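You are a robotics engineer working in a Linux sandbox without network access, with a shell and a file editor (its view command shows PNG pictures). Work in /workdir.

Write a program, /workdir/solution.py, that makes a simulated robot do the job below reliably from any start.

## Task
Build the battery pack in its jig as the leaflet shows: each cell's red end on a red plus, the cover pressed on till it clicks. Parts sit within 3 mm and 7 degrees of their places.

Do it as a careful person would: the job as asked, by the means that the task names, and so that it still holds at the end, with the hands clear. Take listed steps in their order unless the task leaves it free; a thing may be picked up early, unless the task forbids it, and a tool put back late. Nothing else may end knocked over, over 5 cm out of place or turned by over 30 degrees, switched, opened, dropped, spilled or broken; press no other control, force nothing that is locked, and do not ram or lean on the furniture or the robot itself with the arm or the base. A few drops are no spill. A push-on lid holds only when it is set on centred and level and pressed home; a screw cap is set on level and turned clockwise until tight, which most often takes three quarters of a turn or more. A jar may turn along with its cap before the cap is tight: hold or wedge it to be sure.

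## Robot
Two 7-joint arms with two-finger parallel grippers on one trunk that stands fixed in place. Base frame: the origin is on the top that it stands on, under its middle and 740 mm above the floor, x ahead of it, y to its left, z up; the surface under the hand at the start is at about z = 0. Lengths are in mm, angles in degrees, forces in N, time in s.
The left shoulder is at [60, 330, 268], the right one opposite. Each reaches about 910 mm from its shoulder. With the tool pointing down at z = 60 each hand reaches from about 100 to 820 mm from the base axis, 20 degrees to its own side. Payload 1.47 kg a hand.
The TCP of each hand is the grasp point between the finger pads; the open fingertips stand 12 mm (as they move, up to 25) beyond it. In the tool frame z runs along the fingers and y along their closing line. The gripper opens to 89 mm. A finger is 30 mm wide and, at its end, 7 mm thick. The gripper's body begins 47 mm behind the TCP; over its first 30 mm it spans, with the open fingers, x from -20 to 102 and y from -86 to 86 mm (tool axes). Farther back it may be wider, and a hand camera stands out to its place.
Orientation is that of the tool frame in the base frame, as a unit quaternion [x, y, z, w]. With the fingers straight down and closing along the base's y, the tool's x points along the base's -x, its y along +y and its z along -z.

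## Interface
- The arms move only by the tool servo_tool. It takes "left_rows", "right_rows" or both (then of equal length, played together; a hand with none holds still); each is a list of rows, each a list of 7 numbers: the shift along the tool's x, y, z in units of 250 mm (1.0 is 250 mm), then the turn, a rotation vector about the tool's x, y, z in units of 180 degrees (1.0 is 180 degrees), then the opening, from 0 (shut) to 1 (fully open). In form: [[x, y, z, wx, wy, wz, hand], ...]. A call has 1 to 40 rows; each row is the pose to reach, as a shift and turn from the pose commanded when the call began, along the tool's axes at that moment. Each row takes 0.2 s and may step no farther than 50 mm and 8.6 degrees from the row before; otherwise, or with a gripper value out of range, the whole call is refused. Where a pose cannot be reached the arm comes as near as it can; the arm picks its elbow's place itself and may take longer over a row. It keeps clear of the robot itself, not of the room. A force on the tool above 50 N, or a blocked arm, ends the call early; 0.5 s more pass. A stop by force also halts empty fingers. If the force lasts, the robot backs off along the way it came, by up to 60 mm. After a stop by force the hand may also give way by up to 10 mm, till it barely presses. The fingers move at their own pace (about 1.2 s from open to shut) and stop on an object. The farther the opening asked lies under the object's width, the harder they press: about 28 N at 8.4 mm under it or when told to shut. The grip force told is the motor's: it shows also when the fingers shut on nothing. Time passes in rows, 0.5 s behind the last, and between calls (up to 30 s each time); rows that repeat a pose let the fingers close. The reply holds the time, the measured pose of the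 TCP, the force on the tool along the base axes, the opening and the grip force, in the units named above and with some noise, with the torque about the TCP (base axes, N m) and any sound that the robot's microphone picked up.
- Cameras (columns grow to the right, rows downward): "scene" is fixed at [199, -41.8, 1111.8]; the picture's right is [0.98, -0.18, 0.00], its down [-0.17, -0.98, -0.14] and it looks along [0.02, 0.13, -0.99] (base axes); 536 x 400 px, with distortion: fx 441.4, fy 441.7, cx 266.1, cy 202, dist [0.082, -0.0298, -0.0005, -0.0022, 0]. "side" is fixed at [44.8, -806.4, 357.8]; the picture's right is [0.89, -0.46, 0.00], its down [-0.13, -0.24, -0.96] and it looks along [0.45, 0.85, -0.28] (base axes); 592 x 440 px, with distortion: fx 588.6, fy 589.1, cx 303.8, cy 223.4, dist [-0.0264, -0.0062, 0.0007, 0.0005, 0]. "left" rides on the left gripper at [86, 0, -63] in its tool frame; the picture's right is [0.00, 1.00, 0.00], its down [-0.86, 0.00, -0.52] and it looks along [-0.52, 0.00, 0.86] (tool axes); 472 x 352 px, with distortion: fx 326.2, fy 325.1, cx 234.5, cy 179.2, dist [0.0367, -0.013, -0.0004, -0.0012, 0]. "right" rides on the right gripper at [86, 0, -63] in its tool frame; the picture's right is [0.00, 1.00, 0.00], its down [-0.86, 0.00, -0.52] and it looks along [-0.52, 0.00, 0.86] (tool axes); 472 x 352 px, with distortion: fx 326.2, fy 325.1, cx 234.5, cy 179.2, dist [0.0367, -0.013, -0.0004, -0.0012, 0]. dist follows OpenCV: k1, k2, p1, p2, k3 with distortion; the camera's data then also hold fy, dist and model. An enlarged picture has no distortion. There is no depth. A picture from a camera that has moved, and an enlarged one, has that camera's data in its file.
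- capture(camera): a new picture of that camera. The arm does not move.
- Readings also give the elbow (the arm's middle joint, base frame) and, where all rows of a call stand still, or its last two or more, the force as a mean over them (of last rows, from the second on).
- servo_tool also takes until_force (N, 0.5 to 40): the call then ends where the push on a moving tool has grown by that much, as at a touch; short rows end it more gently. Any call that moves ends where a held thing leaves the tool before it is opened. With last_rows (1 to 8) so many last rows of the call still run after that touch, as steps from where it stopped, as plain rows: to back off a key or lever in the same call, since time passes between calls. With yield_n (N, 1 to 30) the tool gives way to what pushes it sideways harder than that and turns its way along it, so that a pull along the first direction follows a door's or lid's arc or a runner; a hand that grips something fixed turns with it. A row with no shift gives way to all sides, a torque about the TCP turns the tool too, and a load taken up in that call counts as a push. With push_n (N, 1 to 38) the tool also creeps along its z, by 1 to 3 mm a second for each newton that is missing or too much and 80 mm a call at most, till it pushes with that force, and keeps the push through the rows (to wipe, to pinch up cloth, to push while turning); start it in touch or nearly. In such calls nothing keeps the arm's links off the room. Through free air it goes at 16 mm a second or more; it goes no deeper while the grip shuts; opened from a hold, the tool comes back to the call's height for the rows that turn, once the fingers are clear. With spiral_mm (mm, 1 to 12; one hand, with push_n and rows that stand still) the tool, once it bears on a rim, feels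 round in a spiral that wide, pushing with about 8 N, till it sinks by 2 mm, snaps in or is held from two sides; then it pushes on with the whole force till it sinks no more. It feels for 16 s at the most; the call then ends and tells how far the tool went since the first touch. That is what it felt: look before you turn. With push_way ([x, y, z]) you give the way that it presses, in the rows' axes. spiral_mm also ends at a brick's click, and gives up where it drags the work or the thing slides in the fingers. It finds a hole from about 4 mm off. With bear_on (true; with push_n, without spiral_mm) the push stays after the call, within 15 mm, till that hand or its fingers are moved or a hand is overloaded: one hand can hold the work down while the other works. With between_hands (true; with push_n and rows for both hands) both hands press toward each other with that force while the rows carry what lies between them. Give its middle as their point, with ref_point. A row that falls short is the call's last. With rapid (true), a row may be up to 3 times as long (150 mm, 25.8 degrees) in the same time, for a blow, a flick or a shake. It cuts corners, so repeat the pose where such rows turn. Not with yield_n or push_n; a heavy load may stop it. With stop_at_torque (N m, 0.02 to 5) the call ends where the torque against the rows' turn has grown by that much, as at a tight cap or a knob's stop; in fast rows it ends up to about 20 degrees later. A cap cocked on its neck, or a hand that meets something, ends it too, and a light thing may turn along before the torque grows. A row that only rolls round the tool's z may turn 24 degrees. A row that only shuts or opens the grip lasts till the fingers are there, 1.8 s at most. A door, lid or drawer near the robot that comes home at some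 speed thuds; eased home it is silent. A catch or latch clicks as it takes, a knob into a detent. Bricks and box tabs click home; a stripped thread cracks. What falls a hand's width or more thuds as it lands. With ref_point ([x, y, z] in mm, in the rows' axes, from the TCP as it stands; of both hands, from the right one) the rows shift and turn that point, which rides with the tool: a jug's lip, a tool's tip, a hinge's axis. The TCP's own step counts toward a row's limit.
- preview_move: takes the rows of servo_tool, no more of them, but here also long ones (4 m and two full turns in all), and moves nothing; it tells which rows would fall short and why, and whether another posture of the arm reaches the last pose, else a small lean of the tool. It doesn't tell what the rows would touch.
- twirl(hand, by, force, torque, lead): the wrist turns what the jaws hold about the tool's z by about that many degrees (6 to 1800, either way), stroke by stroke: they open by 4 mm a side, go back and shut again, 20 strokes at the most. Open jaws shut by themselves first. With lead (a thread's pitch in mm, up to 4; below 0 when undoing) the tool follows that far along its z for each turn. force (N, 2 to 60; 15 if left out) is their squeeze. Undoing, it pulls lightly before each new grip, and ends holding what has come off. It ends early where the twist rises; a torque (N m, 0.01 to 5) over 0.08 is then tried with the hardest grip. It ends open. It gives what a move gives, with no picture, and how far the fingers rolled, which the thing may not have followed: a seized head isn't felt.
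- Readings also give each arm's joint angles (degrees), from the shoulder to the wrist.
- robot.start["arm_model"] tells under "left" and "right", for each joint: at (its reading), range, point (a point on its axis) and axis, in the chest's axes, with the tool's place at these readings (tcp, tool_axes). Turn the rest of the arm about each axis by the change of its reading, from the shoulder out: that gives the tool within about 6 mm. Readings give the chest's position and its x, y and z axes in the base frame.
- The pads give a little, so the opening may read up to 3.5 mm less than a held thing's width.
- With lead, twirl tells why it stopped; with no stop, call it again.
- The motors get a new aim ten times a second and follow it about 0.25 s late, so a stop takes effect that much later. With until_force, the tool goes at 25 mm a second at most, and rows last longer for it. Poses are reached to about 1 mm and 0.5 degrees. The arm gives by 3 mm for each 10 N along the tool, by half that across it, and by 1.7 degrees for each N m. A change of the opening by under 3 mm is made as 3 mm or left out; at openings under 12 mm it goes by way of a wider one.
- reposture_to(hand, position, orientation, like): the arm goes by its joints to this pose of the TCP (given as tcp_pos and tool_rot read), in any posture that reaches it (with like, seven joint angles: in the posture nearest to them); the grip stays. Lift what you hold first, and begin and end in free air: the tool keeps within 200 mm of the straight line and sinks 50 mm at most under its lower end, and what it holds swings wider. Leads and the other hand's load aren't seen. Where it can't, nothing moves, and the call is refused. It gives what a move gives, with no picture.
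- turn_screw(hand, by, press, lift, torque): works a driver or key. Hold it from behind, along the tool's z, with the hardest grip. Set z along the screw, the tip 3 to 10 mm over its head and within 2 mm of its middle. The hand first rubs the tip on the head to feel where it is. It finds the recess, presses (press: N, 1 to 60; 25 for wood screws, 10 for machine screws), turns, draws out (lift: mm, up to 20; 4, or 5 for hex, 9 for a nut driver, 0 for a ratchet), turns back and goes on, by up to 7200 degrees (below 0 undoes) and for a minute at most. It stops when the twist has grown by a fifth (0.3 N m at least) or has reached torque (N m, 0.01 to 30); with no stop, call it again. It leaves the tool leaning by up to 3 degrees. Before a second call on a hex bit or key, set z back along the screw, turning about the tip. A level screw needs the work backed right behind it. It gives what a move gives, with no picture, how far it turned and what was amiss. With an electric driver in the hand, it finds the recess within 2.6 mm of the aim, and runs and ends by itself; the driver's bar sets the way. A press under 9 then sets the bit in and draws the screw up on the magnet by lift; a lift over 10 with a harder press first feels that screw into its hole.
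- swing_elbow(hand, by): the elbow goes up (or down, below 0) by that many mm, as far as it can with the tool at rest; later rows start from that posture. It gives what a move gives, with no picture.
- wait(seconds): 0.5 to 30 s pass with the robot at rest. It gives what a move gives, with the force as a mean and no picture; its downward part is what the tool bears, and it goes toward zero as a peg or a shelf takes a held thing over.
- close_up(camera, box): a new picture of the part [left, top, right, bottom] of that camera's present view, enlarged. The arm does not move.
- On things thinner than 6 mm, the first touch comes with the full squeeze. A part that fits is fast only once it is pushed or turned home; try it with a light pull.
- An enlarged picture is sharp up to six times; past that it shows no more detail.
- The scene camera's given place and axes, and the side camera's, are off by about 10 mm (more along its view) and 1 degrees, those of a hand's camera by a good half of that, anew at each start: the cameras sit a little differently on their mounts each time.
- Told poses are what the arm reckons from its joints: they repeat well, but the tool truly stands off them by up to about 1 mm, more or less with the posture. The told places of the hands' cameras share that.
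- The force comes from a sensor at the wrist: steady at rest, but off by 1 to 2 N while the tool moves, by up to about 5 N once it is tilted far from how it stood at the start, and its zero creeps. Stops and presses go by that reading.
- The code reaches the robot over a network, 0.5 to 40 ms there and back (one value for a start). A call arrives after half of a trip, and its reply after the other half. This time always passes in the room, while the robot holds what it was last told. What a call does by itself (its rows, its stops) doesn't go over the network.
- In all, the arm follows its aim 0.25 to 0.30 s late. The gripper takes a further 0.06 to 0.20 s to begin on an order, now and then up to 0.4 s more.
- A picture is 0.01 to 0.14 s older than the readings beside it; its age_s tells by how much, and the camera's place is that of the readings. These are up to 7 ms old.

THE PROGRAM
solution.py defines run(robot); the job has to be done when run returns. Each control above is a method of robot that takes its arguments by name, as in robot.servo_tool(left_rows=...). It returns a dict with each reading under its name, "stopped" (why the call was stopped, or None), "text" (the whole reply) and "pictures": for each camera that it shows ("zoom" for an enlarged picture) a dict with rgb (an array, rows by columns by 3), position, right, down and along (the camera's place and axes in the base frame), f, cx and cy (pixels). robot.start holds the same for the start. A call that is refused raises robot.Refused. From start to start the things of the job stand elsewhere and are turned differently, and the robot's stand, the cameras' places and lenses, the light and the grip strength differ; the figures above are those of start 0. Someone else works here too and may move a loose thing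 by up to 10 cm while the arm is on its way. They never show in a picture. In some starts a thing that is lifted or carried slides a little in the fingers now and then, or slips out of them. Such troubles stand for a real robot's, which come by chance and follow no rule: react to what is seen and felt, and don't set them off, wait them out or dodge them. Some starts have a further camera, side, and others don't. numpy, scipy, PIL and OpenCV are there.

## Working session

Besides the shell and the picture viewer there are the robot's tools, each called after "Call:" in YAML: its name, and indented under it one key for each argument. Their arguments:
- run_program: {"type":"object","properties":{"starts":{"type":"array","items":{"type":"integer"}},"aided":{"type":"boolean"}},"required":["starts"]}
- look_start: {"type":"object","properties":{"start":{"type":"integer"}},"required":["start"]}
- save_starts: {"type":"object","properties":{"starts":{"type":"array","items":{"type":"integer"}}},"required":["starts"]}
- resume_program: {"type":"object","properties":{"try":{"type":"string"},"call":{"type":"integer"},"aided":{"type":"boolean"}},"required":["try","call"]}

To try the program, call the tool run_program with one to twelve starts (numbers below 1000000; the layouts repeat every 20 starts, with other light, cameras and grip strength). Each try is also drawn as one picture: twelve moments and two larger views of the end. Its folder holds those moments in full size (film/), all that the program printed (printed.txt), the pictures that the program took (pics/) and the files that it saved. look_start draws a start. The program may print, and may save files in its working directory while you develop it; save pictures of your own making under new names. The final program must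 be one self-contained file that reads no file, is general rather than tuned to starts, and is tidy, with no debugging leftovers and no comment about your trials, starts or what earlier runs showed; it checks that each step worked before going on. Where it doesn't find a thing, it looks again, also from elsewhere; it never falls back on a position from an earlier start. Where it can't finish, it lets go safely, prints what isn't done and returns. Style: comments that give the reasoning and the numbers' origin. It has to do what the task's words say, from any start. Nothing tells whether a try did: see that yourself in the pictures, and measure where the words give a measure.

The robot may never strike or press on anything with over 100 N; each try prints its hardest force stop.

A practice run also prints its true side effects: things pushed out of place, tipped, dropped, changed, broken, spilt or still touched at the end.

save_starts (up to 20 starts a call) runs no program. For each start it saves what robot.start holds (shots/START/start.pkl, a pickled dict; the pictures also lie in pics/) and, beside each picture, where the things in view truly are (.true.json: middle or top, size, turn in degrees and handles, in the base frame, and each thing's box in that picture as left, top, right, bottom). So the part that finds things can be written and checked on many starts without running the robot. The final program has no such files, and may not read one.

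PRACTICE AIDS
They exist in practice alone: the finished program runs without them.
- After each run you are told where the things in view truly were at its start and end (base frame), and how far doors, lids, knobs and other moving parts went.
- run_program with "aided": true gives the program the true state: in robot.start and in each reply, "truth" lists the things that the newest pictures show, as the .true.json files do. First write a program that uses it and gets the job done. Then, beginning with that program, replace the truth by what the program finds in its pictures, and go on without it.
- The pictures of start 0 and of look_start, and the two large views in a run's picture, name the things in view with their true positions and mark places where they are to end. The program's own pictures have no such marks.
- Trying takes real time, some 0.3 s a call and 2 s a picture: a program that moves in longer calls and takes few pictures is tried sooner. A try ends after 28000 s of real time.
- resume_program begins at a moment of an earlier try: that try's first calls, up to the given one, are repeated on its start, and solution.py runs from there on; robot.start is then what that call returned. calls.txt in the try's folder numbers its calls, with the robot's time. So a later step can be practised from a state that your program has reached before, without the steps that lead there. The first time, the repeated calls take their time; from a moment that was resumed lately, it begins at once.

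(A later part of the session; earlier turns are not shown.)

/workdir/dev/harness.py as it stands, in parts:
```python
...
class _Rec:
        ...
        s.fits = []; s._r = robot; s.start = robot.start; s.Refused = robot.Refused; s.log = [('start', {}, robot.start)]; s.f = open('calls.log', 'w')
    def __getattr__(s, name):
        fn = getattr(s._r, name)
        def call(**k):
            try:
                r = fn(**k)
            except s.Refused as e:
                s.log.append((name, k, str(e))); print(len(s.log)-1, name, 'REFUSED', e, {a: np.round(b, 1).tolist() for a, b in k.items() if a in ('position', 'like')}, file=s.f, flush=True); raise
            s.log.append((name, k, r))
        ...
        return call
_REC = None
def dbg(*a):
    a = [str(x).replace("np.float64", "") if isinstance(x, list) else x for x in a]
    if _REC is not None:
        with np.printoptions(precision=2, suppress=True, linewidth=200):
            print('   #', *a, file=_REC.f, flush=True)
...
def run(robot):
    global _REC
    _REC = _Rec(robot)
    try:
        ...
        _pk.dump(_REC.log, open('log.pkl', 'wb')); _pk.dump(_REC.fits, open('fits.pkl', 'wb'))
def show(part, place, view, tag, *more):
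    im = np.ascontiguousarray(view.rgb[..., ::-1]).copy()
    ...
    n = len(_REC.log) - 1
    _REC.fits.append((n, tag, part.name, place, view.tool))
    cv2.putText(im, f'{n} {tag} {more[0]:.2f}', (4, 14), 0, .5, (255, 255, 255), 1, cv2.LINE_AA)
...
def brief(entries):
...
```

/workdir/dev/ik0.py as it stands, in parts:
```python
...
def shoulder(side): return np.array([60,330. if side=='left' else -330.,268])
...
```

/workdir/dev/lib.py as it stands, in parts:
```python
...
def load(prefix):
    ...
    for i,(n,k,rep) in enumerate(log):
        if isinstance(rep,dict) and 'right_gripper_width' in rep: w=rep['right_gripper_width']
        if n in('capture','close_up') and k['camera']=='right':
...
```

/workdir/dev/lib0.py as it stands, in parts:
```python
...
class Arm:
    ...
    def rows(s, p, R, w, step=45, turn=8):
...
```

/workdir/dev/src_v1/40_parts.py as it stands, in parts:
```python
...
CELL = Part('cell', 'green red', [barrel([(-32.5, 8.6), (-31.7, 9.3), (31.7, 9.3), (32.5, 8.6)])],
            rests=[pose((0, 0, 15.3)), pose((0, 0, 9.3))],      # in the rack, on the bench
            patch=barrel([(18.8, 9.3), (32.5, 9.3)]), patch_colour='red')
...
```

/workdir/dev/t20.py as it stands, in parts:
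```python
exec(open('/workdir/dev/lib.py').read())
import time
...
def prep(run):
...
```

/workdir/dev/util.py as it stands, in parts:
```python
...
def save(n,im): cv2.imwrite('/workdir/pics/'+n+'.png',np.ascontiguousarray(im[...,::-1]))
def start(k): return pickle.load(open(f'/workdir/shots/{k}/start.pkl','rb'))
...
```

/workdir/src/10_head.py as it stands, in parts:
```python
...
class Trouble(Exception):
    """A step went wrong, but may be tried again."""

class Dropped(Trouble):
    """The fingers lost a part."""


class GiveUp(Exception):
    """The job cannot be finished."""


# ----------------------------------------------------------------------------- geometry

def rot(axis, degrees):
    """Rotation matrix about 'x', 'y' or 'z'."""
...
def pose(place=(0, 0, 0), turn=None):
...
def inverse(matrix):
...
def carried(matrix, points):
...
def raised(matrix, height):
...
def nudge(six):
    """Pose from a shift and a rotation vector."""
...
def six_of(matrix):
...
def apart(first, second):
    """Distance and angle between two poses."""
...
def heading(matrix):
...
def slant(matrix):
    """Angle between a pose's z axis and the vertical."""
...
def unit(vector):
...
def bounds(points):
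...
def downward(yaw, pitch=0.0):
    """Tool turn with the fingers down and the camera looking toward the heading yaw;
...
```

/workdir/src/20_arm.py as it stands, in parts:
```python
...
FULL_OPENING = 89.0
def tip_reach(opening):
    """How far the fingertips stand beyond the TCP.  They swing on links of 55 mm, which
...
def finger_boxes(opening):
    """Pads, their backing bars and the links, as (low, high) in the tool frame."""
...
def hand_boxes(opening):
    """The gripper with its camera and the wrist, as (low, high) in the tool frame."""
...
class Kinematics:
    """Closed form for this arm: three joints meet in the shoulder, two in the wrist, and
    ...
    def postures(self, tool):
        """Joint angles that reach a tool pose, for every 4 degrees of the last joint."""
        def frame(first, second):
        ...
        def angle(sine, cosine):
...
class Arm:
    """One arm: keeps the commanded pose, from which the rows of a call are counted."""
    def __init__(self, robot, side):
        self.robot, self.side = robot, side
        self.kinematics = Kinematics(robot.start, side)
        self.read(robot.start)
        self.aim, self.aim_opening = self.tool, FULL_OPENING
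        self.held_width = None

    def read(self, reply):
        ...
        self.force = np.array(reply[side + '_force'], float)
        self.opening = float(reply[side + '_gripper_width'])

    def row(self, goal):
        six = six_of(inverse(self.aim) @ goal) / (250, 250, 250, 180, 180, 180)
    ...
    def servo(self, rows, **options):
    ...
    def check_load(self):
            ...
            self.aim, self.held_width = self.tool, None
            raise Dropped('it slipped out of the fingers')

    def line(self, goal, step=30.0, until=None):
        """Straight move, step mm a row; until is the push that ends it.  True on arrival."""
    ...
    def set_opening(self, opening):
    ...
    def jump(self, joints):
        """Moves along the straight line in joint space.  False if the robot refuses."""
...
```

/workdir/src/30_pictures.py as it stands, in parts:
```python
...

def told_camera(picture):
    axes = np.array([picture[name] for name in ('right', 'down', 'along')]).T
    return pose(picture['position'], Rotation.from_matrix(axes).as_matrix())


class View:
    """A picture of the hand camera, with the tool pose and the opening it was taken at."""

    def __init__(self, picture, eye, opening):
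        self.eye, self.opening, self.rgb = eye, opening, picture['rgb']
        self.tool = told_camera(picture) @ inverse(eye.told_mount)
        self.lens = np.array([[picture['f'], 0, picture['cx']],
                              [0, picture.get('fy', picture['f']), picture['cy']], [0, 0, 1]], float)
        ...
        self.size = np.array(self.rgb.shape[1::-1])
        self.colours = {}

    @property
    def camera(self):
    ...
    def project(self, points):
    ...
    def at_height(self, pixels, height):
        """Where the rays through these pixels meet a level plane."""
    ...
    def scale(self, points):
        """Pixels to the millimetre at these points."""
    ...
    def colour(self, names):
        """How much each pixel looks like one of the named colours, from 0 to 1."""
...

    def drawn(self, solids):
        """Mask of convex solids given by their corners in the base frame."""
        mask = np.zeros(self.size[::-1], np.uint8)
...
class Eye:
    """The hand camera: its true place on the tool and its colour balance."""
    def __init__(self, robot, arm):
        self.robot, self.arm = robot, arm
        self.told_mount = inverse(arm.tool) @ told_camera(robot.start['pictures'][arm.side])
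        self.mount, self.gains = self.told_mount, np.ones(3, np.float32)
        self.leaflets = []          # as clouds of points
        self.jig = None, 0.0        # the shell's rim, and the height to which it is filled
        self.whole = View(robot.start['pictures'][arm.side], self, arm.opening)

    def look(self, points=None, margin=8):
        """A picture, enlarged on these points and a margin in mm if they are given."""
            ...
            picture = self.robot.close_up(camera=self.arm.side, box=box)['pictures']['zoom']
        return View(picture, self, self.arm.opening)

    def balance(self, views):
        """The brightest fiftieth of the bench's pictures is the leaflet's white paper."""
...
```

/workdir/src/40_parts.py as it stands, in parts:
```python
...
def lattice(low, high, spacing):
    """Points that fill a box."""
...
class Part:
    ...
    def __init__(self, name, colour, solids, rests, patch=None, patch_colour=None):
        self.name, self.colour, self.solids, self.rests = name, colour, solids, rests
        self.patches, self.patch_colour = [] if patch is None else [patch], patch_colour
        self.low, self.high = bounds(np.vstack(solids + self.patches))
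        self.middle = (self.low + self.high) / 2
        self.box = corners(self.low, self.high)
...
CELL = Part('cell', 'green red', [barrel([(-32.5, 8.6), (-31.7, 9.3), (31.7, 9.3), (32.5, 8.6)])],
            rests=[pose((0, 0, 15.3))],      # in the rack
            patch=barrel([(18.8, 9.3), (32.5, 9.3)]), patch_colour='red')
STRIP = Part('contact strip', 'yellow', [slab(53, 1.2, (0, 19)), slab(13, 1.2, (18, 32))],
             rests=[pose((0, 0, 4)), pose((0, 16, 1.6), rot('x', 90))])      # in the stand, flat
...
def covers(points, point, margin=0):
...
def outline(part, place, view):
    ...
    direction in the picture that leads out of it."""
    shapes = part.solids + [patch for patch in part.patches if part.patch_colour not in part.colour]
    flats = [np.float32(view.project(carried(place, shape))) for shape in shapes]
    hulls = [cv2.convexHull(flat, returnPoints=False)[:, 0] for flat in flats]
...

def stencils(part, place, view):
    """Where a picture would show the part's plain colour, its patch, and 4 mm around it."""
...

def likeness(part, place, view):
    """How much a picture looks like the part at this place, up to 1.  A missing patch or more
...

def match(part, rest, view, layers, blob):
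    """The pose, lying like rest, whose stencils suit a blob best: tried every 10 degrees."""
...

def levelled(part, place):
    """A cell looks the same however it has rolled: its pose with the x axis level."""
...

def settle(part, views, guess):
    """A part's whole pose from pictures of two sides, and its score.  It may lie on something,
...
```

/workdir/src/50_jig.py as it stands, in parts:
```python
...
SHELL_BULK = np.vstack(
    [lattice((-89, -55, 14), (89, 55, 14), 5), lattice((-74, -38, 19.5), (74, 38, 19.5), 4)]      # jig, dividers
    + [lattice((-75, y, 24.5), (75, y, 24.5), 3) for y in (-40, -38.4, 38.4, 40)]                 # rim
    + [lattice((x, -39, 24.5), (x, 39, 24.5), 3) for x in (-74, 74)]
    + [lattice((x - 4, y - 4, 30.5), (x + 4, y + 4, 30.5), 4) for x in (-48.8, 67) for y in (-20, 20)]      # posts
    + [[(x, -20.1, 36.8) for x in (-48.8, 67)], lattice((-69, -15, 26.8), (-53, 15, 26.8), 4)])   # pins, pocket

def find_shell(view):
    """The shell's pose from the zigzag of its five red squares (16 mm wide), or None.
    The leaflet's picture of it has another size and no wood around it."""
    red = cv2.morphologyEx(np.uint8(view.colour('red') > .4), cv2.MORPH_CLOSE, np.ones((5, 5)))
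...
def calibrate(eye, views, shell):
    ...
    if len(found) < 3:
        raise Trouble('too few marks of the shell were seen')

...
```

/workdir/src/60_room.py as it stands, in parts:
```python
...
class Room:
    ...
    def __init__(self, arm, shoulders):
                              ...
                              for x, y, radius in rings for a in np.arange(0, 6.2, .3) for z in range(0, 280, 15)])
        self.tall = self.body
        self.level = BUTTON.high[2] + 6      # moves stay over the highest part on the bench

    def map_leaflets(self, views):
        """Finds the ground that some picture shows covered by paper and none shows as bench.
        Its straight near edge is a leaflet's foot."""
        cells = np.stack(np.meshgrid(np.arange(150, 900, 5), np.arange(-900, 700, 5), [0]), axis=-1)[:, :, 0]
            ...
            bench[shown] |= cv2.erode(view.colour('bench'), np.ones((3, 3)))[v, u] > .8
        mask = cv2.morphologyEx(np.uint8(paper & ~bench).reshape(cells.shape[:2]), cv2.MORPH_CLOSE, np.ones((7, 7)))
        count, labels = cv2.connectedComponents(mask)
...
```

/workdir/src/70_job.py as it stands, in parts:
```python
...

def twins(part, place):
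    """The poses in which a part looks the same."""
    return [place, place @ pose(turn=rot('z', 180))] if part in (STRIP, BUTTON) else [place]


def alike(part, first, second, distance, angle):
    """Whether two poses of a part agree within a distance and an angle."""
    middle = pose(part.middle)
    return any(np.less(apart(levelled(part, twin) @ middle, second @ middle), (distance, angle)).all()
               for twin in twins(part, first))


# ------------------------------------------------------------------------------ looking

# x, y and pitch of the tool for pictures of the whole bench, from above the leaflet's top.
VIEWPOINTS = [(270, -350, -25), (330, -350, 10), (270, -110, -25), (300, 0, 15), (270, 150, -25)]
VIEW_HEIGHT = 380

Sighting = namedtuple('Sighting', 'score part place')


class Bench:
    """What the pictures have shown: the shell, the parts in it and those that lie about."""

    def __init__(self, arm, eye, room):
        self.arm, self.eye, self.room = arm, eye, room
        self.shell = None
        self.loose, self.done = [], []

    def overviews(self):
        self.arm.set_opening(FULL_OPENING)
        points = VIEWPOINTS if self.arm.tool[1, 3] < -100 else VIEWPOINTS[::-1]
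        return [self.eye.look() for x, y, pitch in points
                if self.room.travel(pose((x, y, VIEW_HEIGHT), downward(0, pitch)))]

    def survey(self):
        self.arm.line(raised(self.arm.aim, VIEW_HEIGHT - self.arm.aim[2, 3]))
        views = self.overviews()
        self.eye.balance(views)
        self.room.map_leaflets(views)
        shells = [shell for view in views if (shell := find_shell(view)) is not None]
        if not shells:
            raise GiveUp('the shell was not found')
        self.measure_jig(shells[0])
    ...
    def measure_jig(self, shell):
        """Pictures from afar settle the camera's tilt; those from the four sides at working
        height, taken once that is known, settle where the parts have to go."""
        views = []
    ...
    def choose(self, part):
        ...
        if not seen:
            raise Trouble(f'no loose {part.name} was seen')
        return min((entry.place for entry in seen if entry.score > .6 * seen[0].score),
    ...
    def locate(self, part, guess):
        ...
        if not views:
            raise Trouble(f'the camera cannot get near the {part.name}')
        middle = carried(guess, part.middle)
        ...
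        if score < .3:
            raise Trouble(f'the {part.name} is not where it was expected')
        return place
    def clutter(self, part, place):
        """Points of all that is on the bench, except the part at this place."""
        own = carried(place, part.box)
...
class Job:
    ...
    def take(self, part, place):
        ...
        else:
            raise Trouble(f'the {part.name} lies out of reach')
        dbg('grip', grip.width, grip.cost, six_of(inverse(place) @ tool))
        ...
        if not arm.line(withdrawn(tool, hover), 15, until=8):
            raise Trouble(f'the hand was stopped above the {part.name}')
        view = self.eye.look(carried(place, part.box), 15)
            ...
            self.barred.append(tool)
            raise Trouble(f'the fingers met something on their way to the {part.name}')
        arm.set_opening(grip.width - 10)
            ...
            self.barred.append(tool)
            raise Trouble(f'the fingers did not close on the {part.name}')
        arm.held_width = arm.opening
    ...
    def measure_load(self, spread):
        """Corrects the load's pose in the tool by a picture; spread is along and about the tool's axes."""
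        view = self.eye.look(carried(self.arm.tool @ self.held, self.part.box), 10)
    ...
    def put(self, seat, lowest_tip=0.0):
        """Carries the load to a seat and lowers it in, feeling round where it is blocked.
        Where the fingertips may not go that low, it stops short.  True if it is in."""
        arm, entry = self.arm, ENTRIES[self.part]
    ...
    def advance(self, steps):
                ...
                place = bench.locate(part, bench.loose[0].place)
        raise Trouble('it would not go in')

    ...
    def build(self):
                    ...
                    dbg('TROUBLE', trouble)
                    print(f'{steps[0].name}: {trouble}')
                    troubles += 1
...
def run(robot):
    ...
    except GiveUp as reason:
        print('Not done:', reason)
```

View /workdir/pics/m.png

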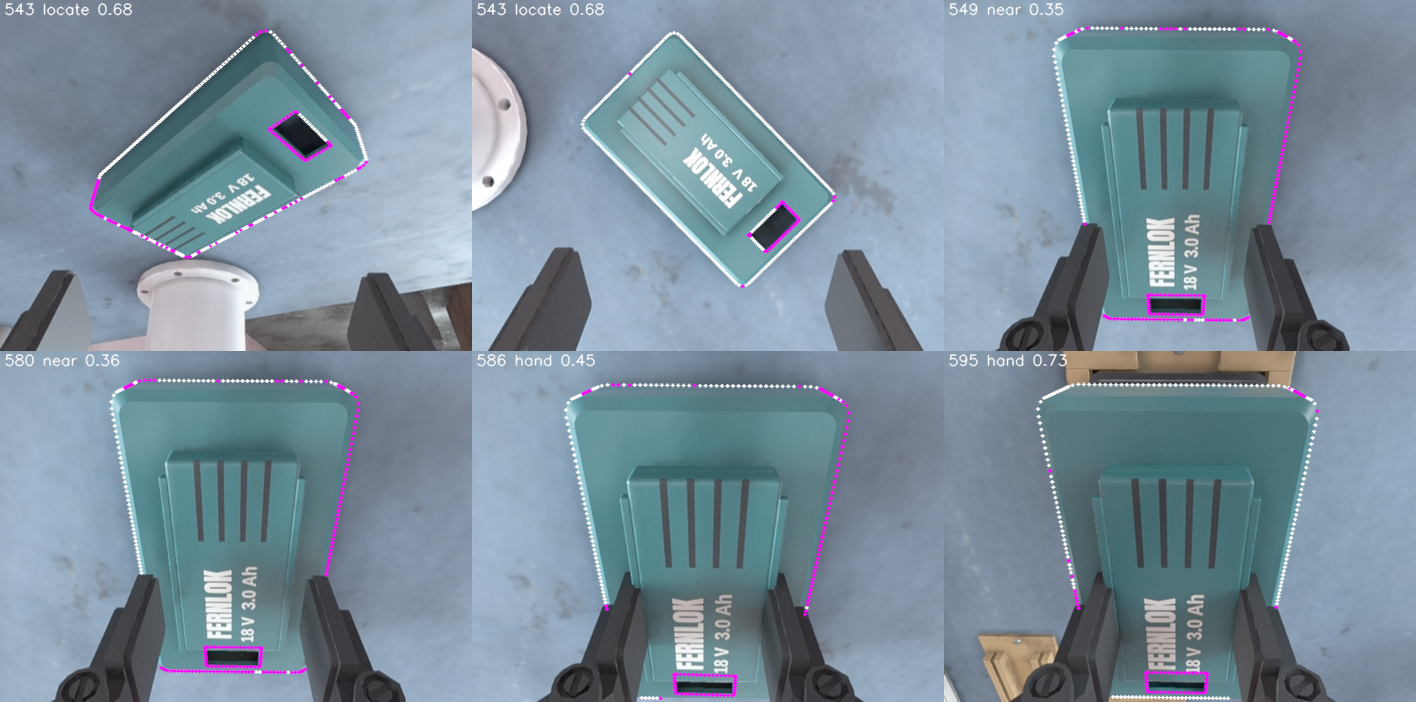

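```bash
cd /workdir && cat > dev/t21.py <<'E'
__name__='x'; exec(open('/workdir/dev/t20.py').read())
log,arm,eye,views,room,shell=prep('012_start3')
def ortho(v,fr,xr,yr,z,res=.4):
    xs=np.arange(*xr,res); ys=np.arange(yr[1],yr[0],-res); X,Y=np.meshgrid(xs,ys)
    uv=v.project(carried(fr,np.c_[X.ravel(),Y.ravel(),np.full(X.size,z)])).reshape(*X.shape,2).astype(np.float32)
    im=cv2.remap(v.rgb,uv[...,0],uv[...,1],cv2.INTER_CUBIC)
    for x in range(-100,101,20):
        for y in range(-200,201,20): cv2.circle(im,(int((x-xr[0])/res),int((yr[1]-y)/res)),1,(255,0,255) if x or y else (255,255,0),-1)
    return im
save('m',np.hstack([ortho(views[5],shell,(-120,120),(-80,80),14),ortho(views[8],shell,(-120,120),(-80,80),6)]))
E
python3 dev/t21.py
```

```text
(no output)
```

View /workdir/pics/m.png

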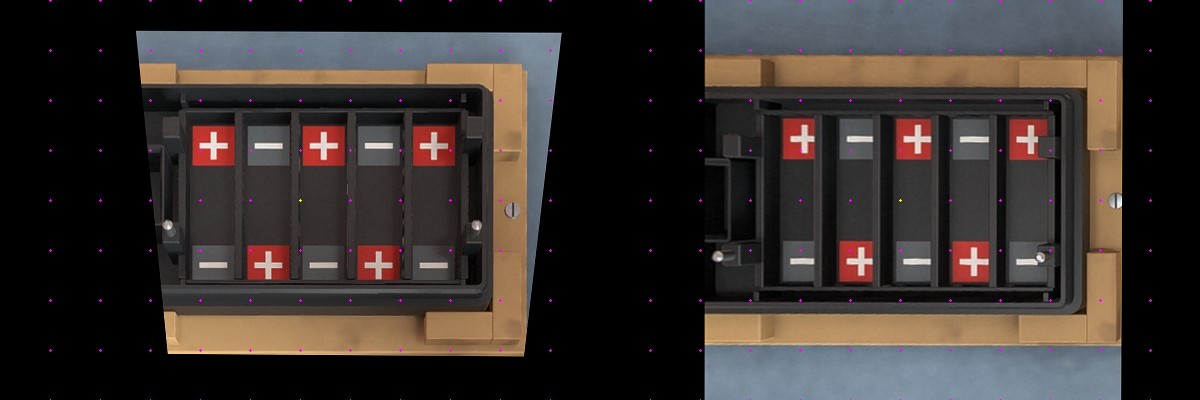

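```bash
cd /workdir && cp -r src dev/src_v2 && grep -h "heard" runs/012_*/calls.log | sed 's/.*heard/heard/' | cut -c1-60 | sort | uniq -c
python3 - <<'E'
import re
def sub(f,a,b,n=1):
    s=open(f).read(); assert a in s,(f,a); open(f,'w').write(s.replace(a,b) if n==0 else s.replace(a,b,n))
f='src/20_arm.py'
sub(f,"""        self.kinematics = Kinematics(robot.start, side)
        self.read(robot.start)
        self.aim, self.aim_opening = self.tool, FULL_OPENING
        self.held_width = None
""","""        self.kinematics = Kinematics(robot.start, side)
        self.held_width, self.clicked = None, False
        self.read(robot.start)
        self.aim, self.aim_opening = self.tool, FULL_OPENING
""")
sub(f,"""        self.opening = float(reply[side + '_gripper_width'])
""","""        self.opening = float(reply[side + '_gripper_width'])
        self.clicked |= any(sound in str(reply.get('heard')) for sound in ('snap', 'click'))
""")
f='src/30_pictures.py'
sub(f,'''def told_camera(picture):
    axes = np.array([picture[name] for name in ('right', 'down', 'along')]).T
    return pose(picture['position'], Rotation.from_matrix(axes).as_matrix())


''','')
sub(f,'''    def __init__(self, picture, eye, opening):
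        self.eye, self.opening, self.rgb = eye, opening, picture['rgb']
        self.tool = told_camera(picture) @ inverse(eye.told_mount)
''','''    def __init__(self, picture, eye):
        self.eye, self.rgb = eye, picture['rgb']
        self.tool, self.opening = eye.arm.tool, eye.arm.opening
''')
sub(f,"        self.colours = {}\n","        self.colours, self.layers = {}, {}\n")
sub(f,'''        self.told_mount = inverse(arm.tool) @ told_camera(robot.start['pictures'][arm.side])
''','''        picture = robot.start['pictures'][arm.side]
        axes = Rotation.from_matrix(np.array([picture[name] for name in ('right', 'down', 'along')]).T)
        self.told_mount = inverse(arm.tool) @ pose(picture['position'], axes.as_matrix())
''')
sub(f,'''        self.whole = View(robot.start['pictures'][arm.side], self, arm.opening)
''','''        self.packed = []            # the parts that are in, each with its pose
        self.whole = View(picture, self)
''')
sub(f,"        return View(picture, self, self.arm.opening)","        return View(picture, self)")
sub(f,'''    def drawn(self, solids):
        """Mask of convex solids given by their corners in the base frame."""''','''    def drawn(self, solids):
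        """Mask of convex solids given by their corners in the base frame."""''')
f='src/40_parts.py'
sub(f,'''        self.patches, self.patch_colour = [] if patch is None else [patch], patch_colour
''','''        self.patches, self.patch_colour = [] if patch is None else [patch], patch_colour
        self.outlined = solids + self.patches * (patch_colour == 'white')      # only white is told sharply
''')
sub(f,'''    shapes = part.solids + [patch for patch in part.patches if part.patch_colour not in part.colour]
''','''    shapes = part.outlined
''')
sub(f,"rests=[pose((0, 0, 15.3))],      # in the rack","rests=[pose((0, 0, 15.3)), pose((0, 0, 9.3))],      # in the rack, on the bench")
s=open(f).read()
a=s.index('def stencils'); b=s.index('def likeness')
s=s[:a]+'''def grown(mask, pixels):
    return cv2.dilate(np.uint8(mask), np.ones((1 + 2 * round(pixels),) * 2)) > 0


def stencils(part, place, view):
    """Where a picture would show the part's plain colour, its patch, and 4 mm around it."""
    least = (-np.inf, -np.inf, sunk(part, place, view))
    body, patch = (view.drawn([np.maximum(carried(place, shape), least) for shape in shapes])
                   for shapes in (part.solids, part.patches))
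    whole = body | patch
    return np.dstack([body & ~patch, patch, grown(whole, 4 * view.scale(carried(place, [part.middle]))[0]) & ~whole])


def evidence(part, view):
    """How well each pixel suits each of the three stencils.  A hidden one suits half, and so
    does a colour that a packed part of the same kind would show there anyway."""
    if part not in view.layers:
        own = view.colour(part.colour)
        marked = view.colour(part.patch_colour) if part.patches else 0 * own
        layers, known = np.dstack([own * (1 - marked), marked, 1 - own]), np.zeros((*own.shape, 2), bool)
        for place in (place for kind, place in view.eye.packed if kind is part):
            known |= grown(stencils(part, place, view)[..., :2], 1.5 * view.scale(place[None, :3, 3])[0])
        layers[..., 2] += (layers[..., :2] * known).sum(axis=2)
        layers[..., :2] *= 1 - .45 * known
        layers[view.hidden] = .5
        view.layers[part] = layers
    return view.layers[part]


'''+s[b:]
a=s.index('def match'); b=s.index('def levelled')
s=s[:a]+'''def match(part, rest, view, layers, blob, slack):
    """The pose, lying like rest, whose stencils suit a blob best: tried every 10 degrees, with
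    its middle up to slack pixels outside the blob."""
    x, y, width, height = np.add(cv2.boundingRect(np.uint8(blob)), (-slack, -slack, 2 * slack, 2 * slack))
    middle, pixel = carried(rest, part.middle), np.array([x + width // 2, y + height // 2])
    ground, best = view.at_height(pixel, middle[2])[0], (-1, None)
    for yaw in range(0, 360, 10):
        turned = pose(turn=rot('z', yaw)) @ pose(-middle) @ rest
        masks = stencils(part, pose(ground) @ turned, view)
        left, top, across, down = cv2.boundingRect(np.uint8(masks.any(axis=2)))
        if not across:
            continue
        kernel = masks[top:top + down, left:left + across]
        kernel = np.float32(kernel * (1, .5, .7) / (kernel.sum(axis=(0, 1)) + 1))
        corner = np.array([x + left, y + top]) - pixel
        window = cv2.warpAffine(layers, np.c_[np.eye(2), -corner], (width + across - 1, height + down - 1),
                                flags=cv2.INTER_NEAREST, borderValue=(.5, .5, .5))
        _, score, _, (u, v) = cv2.minMaxLoc(cv2.matchTemplate(window, kernel, cv2.TM_CCORR))
        if score > best[0]:
            best = score, pose(view.at_height((x + u, y + v), middle[2])[0]) @ turned
    return best[1]


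def sightings(part, view):
    """Poses in which a picture shows this kind of part, each with a score up to 1.  Parts that
    touch make one blob, so each find is rubbed out and the rest is searched again."""
    layers, sides, found = evidence(part, view).copy(), np.sort(part.high - part.low), []
    mask = cv2.morphologyEx(np.uint8(layers[..., 2] < .5), cv2.MORPH_CLOSE, np.ones((5, 5)))      # labels, discs
    blobs, rim = list(view.blobs(mask, 10)), view.eye.jig[0]
    while blobs:
        blob, middle, area = blobs.pop()
        if not max(120, .25 * sides[0] * sides[1]) < area < 10 * sides[1] * sides[2]:
            continue
        rests, slack = part.rests[:1] if part is CELL else part.rests, 0
        if rim is not None and covers(rim, middle, 10):      # in the shell or on the pack, and only part of it may show
            rests = [raised(rest, height) for rest in rests for height in (7, 26)]
            slack = round(20 * view.scale([middle])[0])
        tries = []
        for rest in rests:
            place, support = fit(part, [view], match(part, rest, view, layers, blob, slack),
                                 (10, 10, .05, .05, .05, 8), reaches=(6, 4, 3, 2))
            tries.append((likeness(part, place, view) * (.7 + .3 * support), place))
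        score, place = max(tries, key=lambda entry: entry[0])
        explained = stencils(part, place, view)[..., :2].any(axis=2)
        if score > .3 and (explained & blob).sum() > .4 * min(explained.sum(), blob.sum()):
            found += tries
            layers[explained] = 0, 0, 1
            blobs += view.blobs(cv2.morphologyEx(np.uint8(blob & ~explained), cv2.MORPH_OPEN, np.ones((5, 5))), 10)
    return found


'''+s[b:]
a=s.index('def settle')
s=s[:a]+'''def twins(part, place):
    """The poses in which a part looks the same."""
    return [place, place @ pose(turn=rot('z', 180))] if part in (STRIP, BUTTON) else [place]


def alike(part, first, second, distance, angle):
    """Whether two poses of a part agree within a distance and an angle."""
    middle = pose(part.middle)
    return any(np.less(apart(levelled(part, twin) @ middle, second @ middle), (distance, angle)).all()
               for twin in twins(part, first))


def climb(part, views, place):
    """Shifts and tilts a pose in shrinking steps for as long as the pictures look more like it."""
    middle, best = pose(part.middle), sum(likeness(part, place, view) for view in views)
    steps = np.diag([6, 6, 6, 20, 0 if part is CELL else 20, 20])
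    for size in (1, 1, .5, .5, .25):
        for step in np.vstack([steps, -steps]) * size:
            moved = place @ middle @ nudge(step) @ inverse(middle)
            score = sum(likeness(part, moved, view) for view in views)
            if score > best + .002:
                best, place = score, moved
    return levelled(part, place)


def settle(part, views, guess, thorough=False):
    """A part's score and whole pose from pictures of two sides.  It may lie on something, so it
    is first tried at other heights along the first line of sight, and if thorough, tilted too."""
    def rated(place, support):
        return np.mean([likeness(part, place, view) for view in views]) * (.5 + .5 * support), place

    ray = views[0].camera[:3, 3] - carried(guess, part.middle)
    heights = (0, -6, 6, -12, 12, -18, 18, 24, 30, 36) if len(views) > 1 else (0,)
    place = max((pose(ray / ray[2] * height) @ guess for height in heights),
                key=lambda place: likeness(part, place, views[-1]) - .002 * abs(place[2, 3] - guess[2, 3]))
    if thorough:
        place = climb(part, views, place)
    spread = (6, 6, 6, 10, .01 if part is CELL else 10, 8)
    place, support = fit(part, views, place, spread, place @ pose(part.middle), reaches=(8, 6, 4, 3, 2.5, 2.5))
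    score, place = rated(levelled(part, place), support)
    middle = carried(place, part.middle)
    for rest in (twin for rest in part.rests for twin in twins(part, rest)):
        # A pose within the fit's scatter of a rest is that rest, unless it then looks worse.
        turn, usual = place[:3, :3] @ rest[:3, :3].T, carried(rest, part.middle)
        if turn[2, 2] > math.cos(math.radians(5)) and abs(middle[2] - usual[2]) < 2.9:
            flat = pose((*middle[:2], usual[2]), rot('z', heading(turn))) @ pose(-usual) @ rest
            resting = rated(*fit(part, views, flat, (3, 3, .05, .05, .05, 5), reaches=(3, 2.5, 2.5)))
            if resting[0] > score - .06:
                return resting
    return score, place
'''
open(f,'w').write(s)
f='src/50_jig.py'
sub(f,"""    [lattice((-89, -55, 14), (89, 55, 14), 5), lattice((-74, -38, 19.5), (74, 38, 19.5), 4)]      # jig, dividers
    + [lattice((-75, y, 24.5), (75, y, 24.5), 3) for y in (-40, -38.4, 38.4, 40)]                 # rim
    + [lattice((x, -39, 24.5), (x, 39, 24.5), 3) for x in (-74, 74)]
""","""    [lattice((-91, -57, 6), (91, 57, 6), 5), lattice((-74, -38, 19.5), (74, 38, 19.5), 4)]        # plate, dividers
    + [lattice((50, 20, 14), (89, 56, 14), 4) * (x, y, 1) for x in (-1, 1) for y in (-1, 1)]      # the jig's corners
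    + [lattice((-75, y, z), (75, y, z), 3) * (1, side, 1)                                         # rim and walls
       for y, z in ((38.4, 24.5), (40.5, 24.5), (43.5, 18)) for side in (-1, 1)]
    + [lattice((x, -39, 24.5), (x, 39, 24.5), 3) for x in (-74, 74)]
""")
sub(f,"""

def find_shell(view):""","""
# The rack around one cell and the stand around one strip, from the bench under that part.
HOLDERS = {CELL: np.vstack([lattice((-21, -40, 6), (21, 40, 6), 4), lattice((-11, -28, 9), (11, 28, 9), 4)]),
           STRIP: np.vstack([lattice((-62, -12, 4), (62, 12, 4), 4), lattice((-45, -7.7, 14), (45, 7.7, 14), 4)])}


def find_shell(view):""")
f='src/60_room.py'
sub(f,"""        self.tall = self.body
""","""        self.tall = self.body
        self.covered = np.zeros((0, 3))      # the ground that no picture shows as bare bench
""")
sub(f,'''    def map_leaflets(self, views):
        """Finds the ground that some picture shows covered by paper and none shows as bench.
        Its straight near edge is a leaflet's foot."""''','''    def map_ground(self, views):
        """Finds the ground that no picture shows as bench, and gives the leaflets: where some
        picture shows paper on that ground, its straight near edge is a leaflet's foot."""''')
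sub(f,"""        mask = cv2.morphologyEx(np.uint8(paper & ~bench)""","""        stainless = cv2.morphologyEx(np.uint8(~bench).reshape(cells.shape[:2]), cv2.MORPH_OPEN, np.ones((3, 3)))
        self.covered = cells[stainless > 0]
        mask = cv2.morphologyEx(np.uint8(paper & ~bench)""")
E
cat > src/70_grips.py <<'E'


# ------------------------------------------------------------------------ grips and steps

# What a grip is good for: putting the part in, putting it down the usual way up for a grip
# that does, or merely shifting it to where it can be stood up.
SEAT, STAND, SHIFT = range(3)


class Grip:
    """A way to hold a part: the width between the pads, the point between the fingertips, the
    hand's heading and lean, and how much higher it may be taken.  These are given in the part's
    frame, or on the bench under a part that is lying; the point is then the pads' lowest corner."""

    def __init__(self, use, width, tips, yaw, lean=0, play=3.0, cost=0, lying=None):
        self.use, self.width, self.opening, self.play, self.lying = use, width, width + 10, play, lying is not None
        self.tool = pose(tips, downward(yaw, lean)) @ pose((0, 0, -tip_reach(width)))
        if self.lying:
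            self.tool = inverse(lying) @ self.tool @ pose((-15 * np.sign(lean), 0, 0))
        self.cost = 300 * use + cost + abs(lean) + np.hypot(*tips[:2]) / 2


def use_if(plain):
    return SEAT if plain else STAND


def fallen_grips(part, rest, width, top, corner, others):
    """Grips for a part that has fallen over, with its top toward the heading top.  A hand that
    leans over that top can stand it up by a quarter turn; with the camera under it, the hand
    may lean by 30 degrees at most.  corner holds how far out and how high the pads take it, and
    others holds the width, place and heading of further ways to shift it."""
    def point(lean):      # the flatter the pads' end, the farther it reaches in over the part
        return rot('z', top) @ (corner[0] + 4 * (lean > 0), 0, corner[1])

    shifts = [(width, point(30) + rot('z', top) @ (6.5, 0, 0), top, (0,))] + [(*way, (0, -25, 20)) for way in others]
    return [grip for lying in twins(part, rest) for grip in (
        [Grip(STAND, width, point(lean), top + turn, lean, 6, lying=lying) for turn, lean in ((0, -45), (0, -60), (180, 30))]
        + [Grip(SHIFT, across, tips, yaw + turn, lean, 6, lying=lying)
           for across, tips, yaw, leans in shifts for turn in (0, 180) for lean in leans])]


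ALONG, ACROSS = (0, 180), (90, -90)      # headings at which the pads close along a part's y and x
GRIPS = {
    # By the ends, since neighbours leave no room at the sides; the tips just pass the axis.
    CELL: [Grip(use_if(x == 0), 65, (x, 0, -1), yaw, lean, 7.5)
           for yaw in ALONG for lean in (0, -20, 20, -40) for x in (0, -8, 8)]
    + [Grip(STAND, 18.6, (0, y, -4), yaw, lean, 4.5, 30)
       for yaw in ACROSS for lean in (0, -25, 20) for y in (0, -16, 16)],
    # By the tab's faces; when fallen, by the tab's edges.
    STRIP: [Grip(use_if(lean == 0), 2.4, (0, 0, 20.5), yaw, lean, 3 + abs(lean) / 4)
            for yaw in ALONG for lean in (0, -25, 20)]
    + fallen_grips(STRIP, STRIP.rests[1], 26, -90, (9.5, -2.4),
                   [(32, (0, 0, -2.4), 0), (19, (-32, 6.5, -2.4), 0), (19, (32, 6.5, -2.4), 0)]),
    # By the connector.
    BOARD: [Grip(use_if(lean == 0), width, (23.5, 0, 5), yaw, lean, 3 + abs(lean) / 5, cost)
            for width, yaws, cost in ((34, ALONG, 0), (30, ACROSS, 20)) for yaw in yaws for lean in (0, -20, 20, -40)],
    BUTTON: [Grip(use_if(lean == 0), width, (0, 0, 30), yaw, lean, 6, cost)
             for width, yaws, cost in ((12, ACROSS, 0), (26, ALONG, 40)) for yaw in yaws for lean in (0, -25, 25, -45)]
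    + fallen_grips(BUTTON, BUTTON.rests[1], 26, 0, (10, 2), [(26, (0, 0, 2), 0), (46, (0, 0, 2), 90)])
    + fallen_grips(BUTTON, BUTTON.rests[2], 12, -90, (10, 10), [(12, (0, 0, 10), 90), (46, (0, 0, 10), 0)]),
    # By the rail.  Leaning outward reaches a cover that lies close under the shoulder.
    COVER: [Grip(use_if(lean == x == 0), 46.4, (x, 0, 32), yaw, lean, 3 + abs(lean) / 4)
            for yaw in ALONG for lean in (0, -20, -35, -45) for x in (0, -24, 34)],
}

# How a part goes in: from how high it starts, under which height it is surely within its
# guides, and the spacing along and across the shell at which a missed seat is felt for.
Entry = namedtuple('Entry', 'lead inside spacing')
ENTRIES = {CELL: Entry(22, 3, (3, .9)), STRIP: Entry(22, 7.5, (2.5, .9)), BOARD: Entry(16, 3, (1.1, 1.1)),
           BUTTON: Entry(26, 10, (1.2, 1.2)), COVER: Entry(42, 5, (1.5, 1.5))}
SEARCH = [(0, 0), (0, 1), (0, -1), (1, 0), (-1, 0), (1, 1), (-1, -1), (1, -1), (-1, 1), (2, 0), (-2, 0), (0, 2), (0, -2)]

# A step's seat is in the shell's frame; filled is the height up to which the pack hides it.
Step = namedtuple('Step', 'name part seat filled')


def cell_step(bay):
    turn = rot('z', 180 * (bay % 2))      # a cell's y points to its red end
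    return Step(f'the cell in bay {bay + 1}', CELL, pose((BAYS[bay], 0, FLOOR + 9.3), turn), 19.5)


# The leaflet's panels 2 to 7; within a panel the order is free.
PANELS = [[cell_step(bay) for bay in (0, 2, 4)],
          [cell_step(bay) for bay in (1, 3)],
          [Step(f'the {side} contact strip', STRIP, pose((BAYS[2], y, FLOOR)), 27)
           for side, y in (('far', 36.4), ('near', -36.4))],
          [Step('the circuit board', BOARD, pose((BAYS[2], 0, 30.5)), 27)],
          [Step('the release button', BUTTON, pose((-61, 0, FLOOR)), 32.5)],
          [Step('the cover', COVER, pose((0, 0, 18)), 0)]]


def withdrawn(tool, way):
    """A tool pose that far up, as steeply as the faces of the pads allow."""
    return pose(way * unit(np.array([0, 0, 1]) - tool[2, 1] * tool[:3, 1])) @ tool
E
rm src/70_job.py
cat > src/80_bench.py <<'E'


# ------------------------------------------------------------------------------ looking

# x, y and pitch of the tool for pictures of the whole bench, from above the leaflet's top.
VIEWPOINTS = [(270, -350, -25), (330, -350, 10), (270, -110, -25), (300, 0, 15), (270, 150, -25)]
VIEW_HEIGHT = 380

Sighting = namedtuple('Sighting', 'score part place')


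class Bench:
    """What the pictures have shown: the shell, the parts in it and those that lie about."""

    def __init__(self, arm, eye, room):
        self.arm, self.eye, self.room = arm, eye, room
        self.shell = None
        self.loose = []
        self.holders = []      # points of the rack and the stand
        self.balked = []       # poses from which a part could not be taken

    def overviews(self, yaw):
        self.arm.set_opening(FULL_OPENING)
        points = VIEWPOINTS if self.arm.tool[1, 3] < -100 else VIEWPOINTS[::-1]
        return [self.eye.look() for x, y, pitch in points
                if self.room.travel(pose((x, y, VIEW_HEIGHT), downward(yaw, pitch)))]

    def survey(self, yaw):
        """Finds the leaflet, the shell and the parts."""
        self.arm.line(raised(self.arm.aim, VIEW_HEIGHT - self.arm.aim[2, 3]))
        views = self.overviews(yaw)
        shells = []
        if views:
            self.eye.balance(views)
            self.room.map_ground(views)
            shells = [shell for view in views if (shell := find_shell(view)) is not None]
        if not shells:
            raise Trouble('the shell was not found')
        self.measure_jig(shells[0])
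        self.eye.leaflets = self.room.map_ground(views)      # again, now that the camera is known
        self.note(views)
        self.holders = [carried(raised(place, -place[2, 3]), HOLDERS[part]) for score, part, place in self.loose
                        if part in HOLDERS and score > .42 and slant(place) < 5]

    def measure_jig(self, shell):
        """Pictures from afar settle the camera's tilt; those from the four sides at working
        height, taken once that is known, settle where the parts have to go."""
        views = []
        for stations in (((90, 290), (0, 190), (-90, 190), (180, 240)), ((180, 75), (90, 75), (0, 75), (-90, 75))):
            for yaw, height in stations:
                if self.room.travel(shell @ pose((BAYS[2], 0, height), downward(yaw)) @ pose((.4 * (height - 75), 0, 0))):
                    views.append(self.eye.look(carried(shell, MARKS), 32))
            shell, scatter = calibrate(self.eye, views, shell)
        if scatter > .8:      # thrice what the marks and the arm account for
            raise Trouble('the pictures of the shell disagree')
        self.shell = shell
        dbg('shell', self.shell[:2, 3], heading(self.shell), scatter)

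    def is_packed(self, part, place):
        return any(kind is part and alike(part, place, seat, 7, 15) for kind, seat in self.eye.packed)

    def note(self, views):
        """Lists the loose parts.  Of two sightings in one place the better stands, and neither
        a cell's red end nor a red square of the shell is taken for the button."""
        kinds = [step.part for panel in PANELS for step in panel]
        seen = [Sighting(score, part, place) for part in GRIPS
                if kinds.count(part) > sum(kind is part for kind, _ in self.eye.packed)
                for view in views for score, place in sightings(part, view)
                if score > .33 and not self.is_packed(part, place)]
        rim, self.loose = carried(self.shell, RIM), []
        for new in sorted(seen, key=lambda entry: (entry.part is BUTTON, -entry.score)):
            rivals = [(carried(old.place, old.part.box), 3 if old.part is new.part else 15) for old in self.loose
                      if old.part is new.part or (old.part, new.part) == (CELL, BUTTON)]
            if new.part is BUTTON and len(self.eye.packed) < kinds.index(BUTTON):
                rivals.append((rim, 0))
            if not any(covers(box, carried(new.place, new.part.middle), margin) for box, margin in rivals):
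                self.loose.append(new)
        dbg('loose', brief(self.loose))

    def search(self, yaw):
        """Looks over the whole bench again, and closely into the jig."""
        views = self.overviews(yaw)
        if self.room.travel(pose(self.shell[:3, 3], downward(yaw, -25)) @ pose((0, 0, -200))):
            views.append(self.eye.look())
        self.note(views)

    def forget(self, part, place):
        own = carried(place, part.box)
        self.loose = [entry for entry in self.loose
                      if entry.part is not part or not covers(own, carried(entry.place, part.middle), 3)]

    def find(self, part):
        """The pose of the loose part to take next: the nearest to the jig, since one that lies in
        it is in the way, unless taking it has failed more often."""
        def order(place):
            middle = carried(place, part.middle)
            failures = sum(np.linalg.norm(carried(other, part.middle) - middle) < 20 for other in self.balked)
            return failures, np.linalg.norm(middle - self.shell[:3, 3])

        for guess in sorted((entry.place for entry in self.loose if entry.part is part), key=order):
            try:
                return self.locate(part, guess)
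            except Trouble as trouble:
                dbg('NOT THERE', trouble)
                self.forget(part, guess)
        raise Trouble(f'no loose {part.name} was seen')

    def lookouts(self, part, place):
        """Takes the camera to two poses that show a place aslant.  As seen along the part's
        length they lie 25 degrees apart or more, so that its long edges give its height."""
        middle, options = carried(place, part.middle), []
        length = place[:3, np.argmax(part.high - part.low)] * (part is not BUTTON)
        target = carried(self.eye.mount, (0, -12, 225))      # off the fingers, and the cover fits in
        yaw = math.degrees(math.atan2(*length[1::-1])) if length.any() else heading(self.shell)
        for turn, pitch in itertools.product((45, 135, 225, 315), (0, -30, 20)):
            tool = pose(middle, downward(yaw + turn, pitch)) @ pose(-target)
            room = gap(self.room.tall, tool, hand_boxes(FULL_OPENING))
            options += [(cost + abs(pitch) + 3 * max(0, 40 - room), tool)
                        for cost, _ in self.room.postures(tool)[:1] if room > 10]
        rays = []
        for _, tool in sorted(options, key=lambda option: option[0]):
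            ray = (tool @ self.eye.mount)[:3, 2]
            ray = unit(ray - (ray @ length) * length)
            if len(rays) < 2 and all(ray @ other < .91 for other in rays) and self.room.travel(tool):
                rays.append(ray)
                yield

    def locate(self, part, guess):
        """The pose of the part that lies at or near a guess, from two close pictures.  Where the
        guess does not suit them well, all that they show of that kind is tried in every tilt."""
        def best(guesses, thorough):
            if part is BUTTON:      # only a chamfer tells which end of a fallen button is its top
                end_for_end = pose(part.middle, rot('x', 180)) @ pose(-part.middle)
                guesses = guesses + [place @ end_for_end for place in guesses if slant(place) > 45]
            results = [settle(part, views, place, thorough) for place in guesses]
            return [(score - distance(place) / 400, place) for score, place in results if not self.is_packed(part, place)]

        def distance(place):
            return np.linalg.norm(carried(place, part.middle) - carried(guess, part.middle))

        self.arm.set_opening(FULL_OPENING)
        views = [self.eye.look(carried(guess, part.box), 30) for _ in self.lookouts(part, guess)]
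        if not views:
            raise Trouble(f'the camera cannot get near the {part.name}')
        seen = [place for score, place in sightings(part, views[0]) if score > .25]
        results = best([guess] + [place for place in seen if distance(place) < 16 and not alike(part, place, guess, 2, 4)], False)
        if max((score for score, _ in results), default=0) < .65:
            seen += [place for view in views[1:] for score, place in sightings(part, view) if score > .25]
            results += best([guess] + sorted(seen, key=distance)[:6], True)
        score, place = max(results, key=lambda entry: entry[0], default=(0, guess))
        for view in views:
            show(part, place, view, 'locate', score, len(results), guess=guess)
        if score < .33:
            raise Trouble(f'the {part.name} is not where it was expected')
        self.forget(part, place)
        self.loose.insert(0, Sighting(score, part, place))
        return place

    def clutter(self, part, place):
        """Points of all that is on the bench, except the part at this place."""
        own = carried(place, part.box)
        others = [(kind, spot) for score, kind, spot in self.loose
                  if score > .42 and not (kind is part and covers(own, carried(spot, part.middle), 3))]
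        return np.vstack([self.room.tall, carried(self.shell, SHELL_BULK), *self.holders]
                         + [carried(spot, kind.bulk) for kind, spot in others + self.eye.packed])
E
cat > src/90_job.py <<'E'


# ---------------------------------------------------------------------------------- job

class Job:
    def __init__(self, robot):
        self.arm, self.left = Arm(robot, 'right'), Arm(robot, 'left')
        self.eye = Eye(robot, self.arm)
        self.room = Room(self.arm, [self.arm.kinematics.shoulder, self.left.kinematics.shoulder])
        self.bench = Bench(self.arm, self.eye, self.room)
        self.to_do = [step for panel in PANELS for step in panel]
        self.grooves = []      # places in the rack and the stand that parts were taken from
        self.barred = []       # tool poses at which a grip has failed
        self.part = self.grip = self.held = self.origin = None      # the load, and its pose in the tool

    # ---- taking

    def grips_for(self, part, place, worst=SHIFT):
        """The grips that fit the part where it lies, best first, each with its cost and with
        how much higher than usual it has to be taken."""
        cloud = np.vstack([self.bench.clutter(part, place), carried(place, part.bulk)])
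        cloud = cloud[np.linalg.norm(cloud - place[:3, 3], axis=1) < 380]      # the hand's length
        options = []
        for grip in GRIPS[part]:
            usual = place @ grip.tool
            if grip.use > worst or usual[2, 2] > -.45:
                continue
            boxes = hand_boxes(grip.opening) + finger_boxes(grip.width + 3)
            for lift in np.arange(0, grip.play + .1, 1.5):
                tool = withdrawn(usual, lift)
                if lowest(tool, boxes) > .7 and all(gap(cloud, withdrawn(tool, way), boxes) > .7 for way in (0, 20, 40)):
                    cost = grip.cost + 6 * lift + 3 * max(0, 30 - gap(self.room.tall, tool, boxes))
                    cost += 500 * sum(np.less(apart(tool, other), (6, 10)).all() for other in self.barred)
                    options += [(cost + reach, grip, lift) for reach, _ in self.room.postures(tool)[:1]]
                    break
        return sorted(options, key=lambda option: option[0])

    def take(self, part, place, sure):
        """Grips a part and lifts it.  False if a last look finds it gone from a place that is not sure."""
        arm = self.arm
        for _, grip, lift in self.grips_for(part, place)[:10]:
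            tool = withdrawn(place @ grip.tool, lift)
            arm.set_opening(grip.opening)
            if self.room.travel(self.room.above(tool, hand_boxes(grip.opening)), onward=tool):
                break
        else:
            raise Trouble(f'the {part.name} lies out of reach')
        dbg('grip', grip.use, grip.width, grip.cost, lift, slant(tool))
        # A look from just above also takes out what the told pose errs in this posture.
        hover = max(12, carried(place, part.box)[:, 2].max() + 8 - lowest(tool, finger_boxes(grip.opening)))
        self.barred.append(tool)      # until it has worked
        if not arm.line(withdrawn(tool, hover), 15, until=8):
            raise Trouble(f'the hand was stopped above the {part.name}')
        view = self.eye.look(carried(place, part.box), 15)
        fine, support = fit(part, [view], place, (1.5, 1.5, .05, .05, .05, 3), reaches=(3, 3, 2, 1.2, 1.2))
        show(part, fine, view, 'near', support, six_of(inverse(place) @ fine))
        if support < .4:
            if not sure:
                self.barred.pop()
                arm.line(self.room.above(arm.aim, hand_boxes(grip.opening)), 15)
                return False
            fine = place
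        tool = fine @ inverse(place) @ tool
        arm.line(withdrawn(tool, hover - 4))
        arm.line(withdrawn(tool, 5), 3, until=5)
        arm.line(withdrawn(tool, -min(lift, 3.5)), 1, until=3)      # a shallow grip goes as deep as it can
        if self.height_over(tool) > 2.5:
            raise Trouble(f'the fingers met something on their way to the {part.name}')
        arm.set_opening(grip.width - 10)
        arm.rest()
        if not max(grip.width - 3.5, 1.2) < arm.opening < grip.width + 1.5:
            arm.set_opening(grip.opening)
            raise Trouble(f'the fingers did not close on the {part.name}')
        self.barred.pop()
        arm.held_width = arm.opening
        self.part, self.grip, self.origin, self.held = part, grip, fine, inverse(arm.tool) @ fine
        self.bench.forget(part, fine)
        if part in HOLDERS and abs(place[2, 3] - part.rests[0][2, 3]) < .2 and not any(
                alike(part, fine, groove, 8, 181) for _, groove in self.grooves):
            self.grooves.append((part, fine))
        self.measure_load((.5, 1, .1, 1, .05, 2))      # closing pads centre and square it
        if part is CELL and grip.width > 60:      # held by its ends, it can go in with the hand upright
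            axis = self.held[:3, 1]
            across = unit(np.cross(axis, (0, 0, -1)))
            self.held[:3, :3] = np.c_[across, axis, np.cross(across, axis)]
        arm.line(raised(arm.aim, 24), 6)
        arm.line(self.room.above(arm.aim, self.boxes()), 15)
        return True

    def load(self):
        return [bounds(carried(self.held, self.part.box))]

    def boxes(self):
        return hand_boxes(self.arm.opening) + self.load()

    def measure_load(self, spread):
        """Corrects the load's pose in the tool by a picture; spread is along and about the tool's axes."""
        view = self.eye.look(carried(self.arm.tool @ self.held, self.part.box), 10)
        pads = view.tool @ pose((0, 0, tip_reach(self.arm.opening) - 4))
        place, support = fit(self.part, [view], view.tool @ self.held, spread, pads, reaches=(4, 3, 2, 1.2, 1.2))
        show(self.part, place, view, 'hand', support, six_of(inverse(pads) @ place @ inverse(view.tool @ self.held) @ pads))
        if support > .45:
            self.held = inverse(view.tool) @ place

    # ---- placing

    def put(self, seat, lowest_tip=0.0):
        """Carries the load to a seat and lowers it in, feeling round where it is blocked.
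        Where the fingertips may not go that low, it stops short.  True if it is in."""
        arm, entry = self.arm, ENTRIES[self.part]
        tool = seat @ inverse(self.held)
        if not (self.room.travel(self.room.above(tool, self.boxes()), self.load(), raised(tool, entry.lead))
                and arm.line(raised(tool, entry.lead), 12, until=8)):
            return False
        # It may have slid between the pads.  Only a broad face shows its depth and pitch.
        broad = self.part in (BOARD, COVER) or self.grip.lying
        self.measure_load((2, .3, 2 if broad else .05, .2, 4 if broad else .05, .2))
        tool = seat @ inverse(self.held)
        short = max(0, lowest_tip - lowest(tool, finger_boxes(self.grip.width))) if lowest_tip else 0
        height = entry.lead - 2
        for shift in SEARCH:
            aim = pose(self.bench.shell[:3, :3] @ (*np.multiply(shift, entry.spacing), 0)) @ tool
            arm.line(raised(arm.aim, max(0, height - self.height_over(tool))))
            arm.line(raised(aim, height), 2, until=8)
            free = arm.line(raised(aim, short or -4), 1, until=3 if short or self.grip.lying else 5)
            dbg('lowered', shift, self.bench.shell[:3, :3].T @ (arm.tool - tool)[:3, 3], short, arm.force)
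            if free or not short and self.height_over(tool) < entry.inside:
                if not short and self.height_over(tool) > 1 and self.part is not COVER:      # a push levels it in the pads
                    arm.line(raised(aim, -4), 1, until=10)
                    dbg('pushed', self.height_over(tool), arm.force)
                return True
            height = self.height_over(tool) + 3
        return False

    def height_over(self, tool):
        return self.arm.tool[2, 3] - tool[2, 3]

    def release(self):
        arm = self.arm
        arm.set_opening(self.grip.width + 5)
        arm.rest()
        arm.line(withdrawn(arm.aim, 24), 8)
        arm.line(self.room.above(arm.aim, hand_boxes(0)))

    def spots(self):
        """Places to put the load down, the nearest first.  On bare bench a cell would roll and an
        upright strip topple, so they go back into a groove."""
        part = self.part
        for groove in (groove for kind, groove in self.grooves if kind is part):
            yield from (groove @ pose(turn=rot('z', turn)) for turn in (0, 180))
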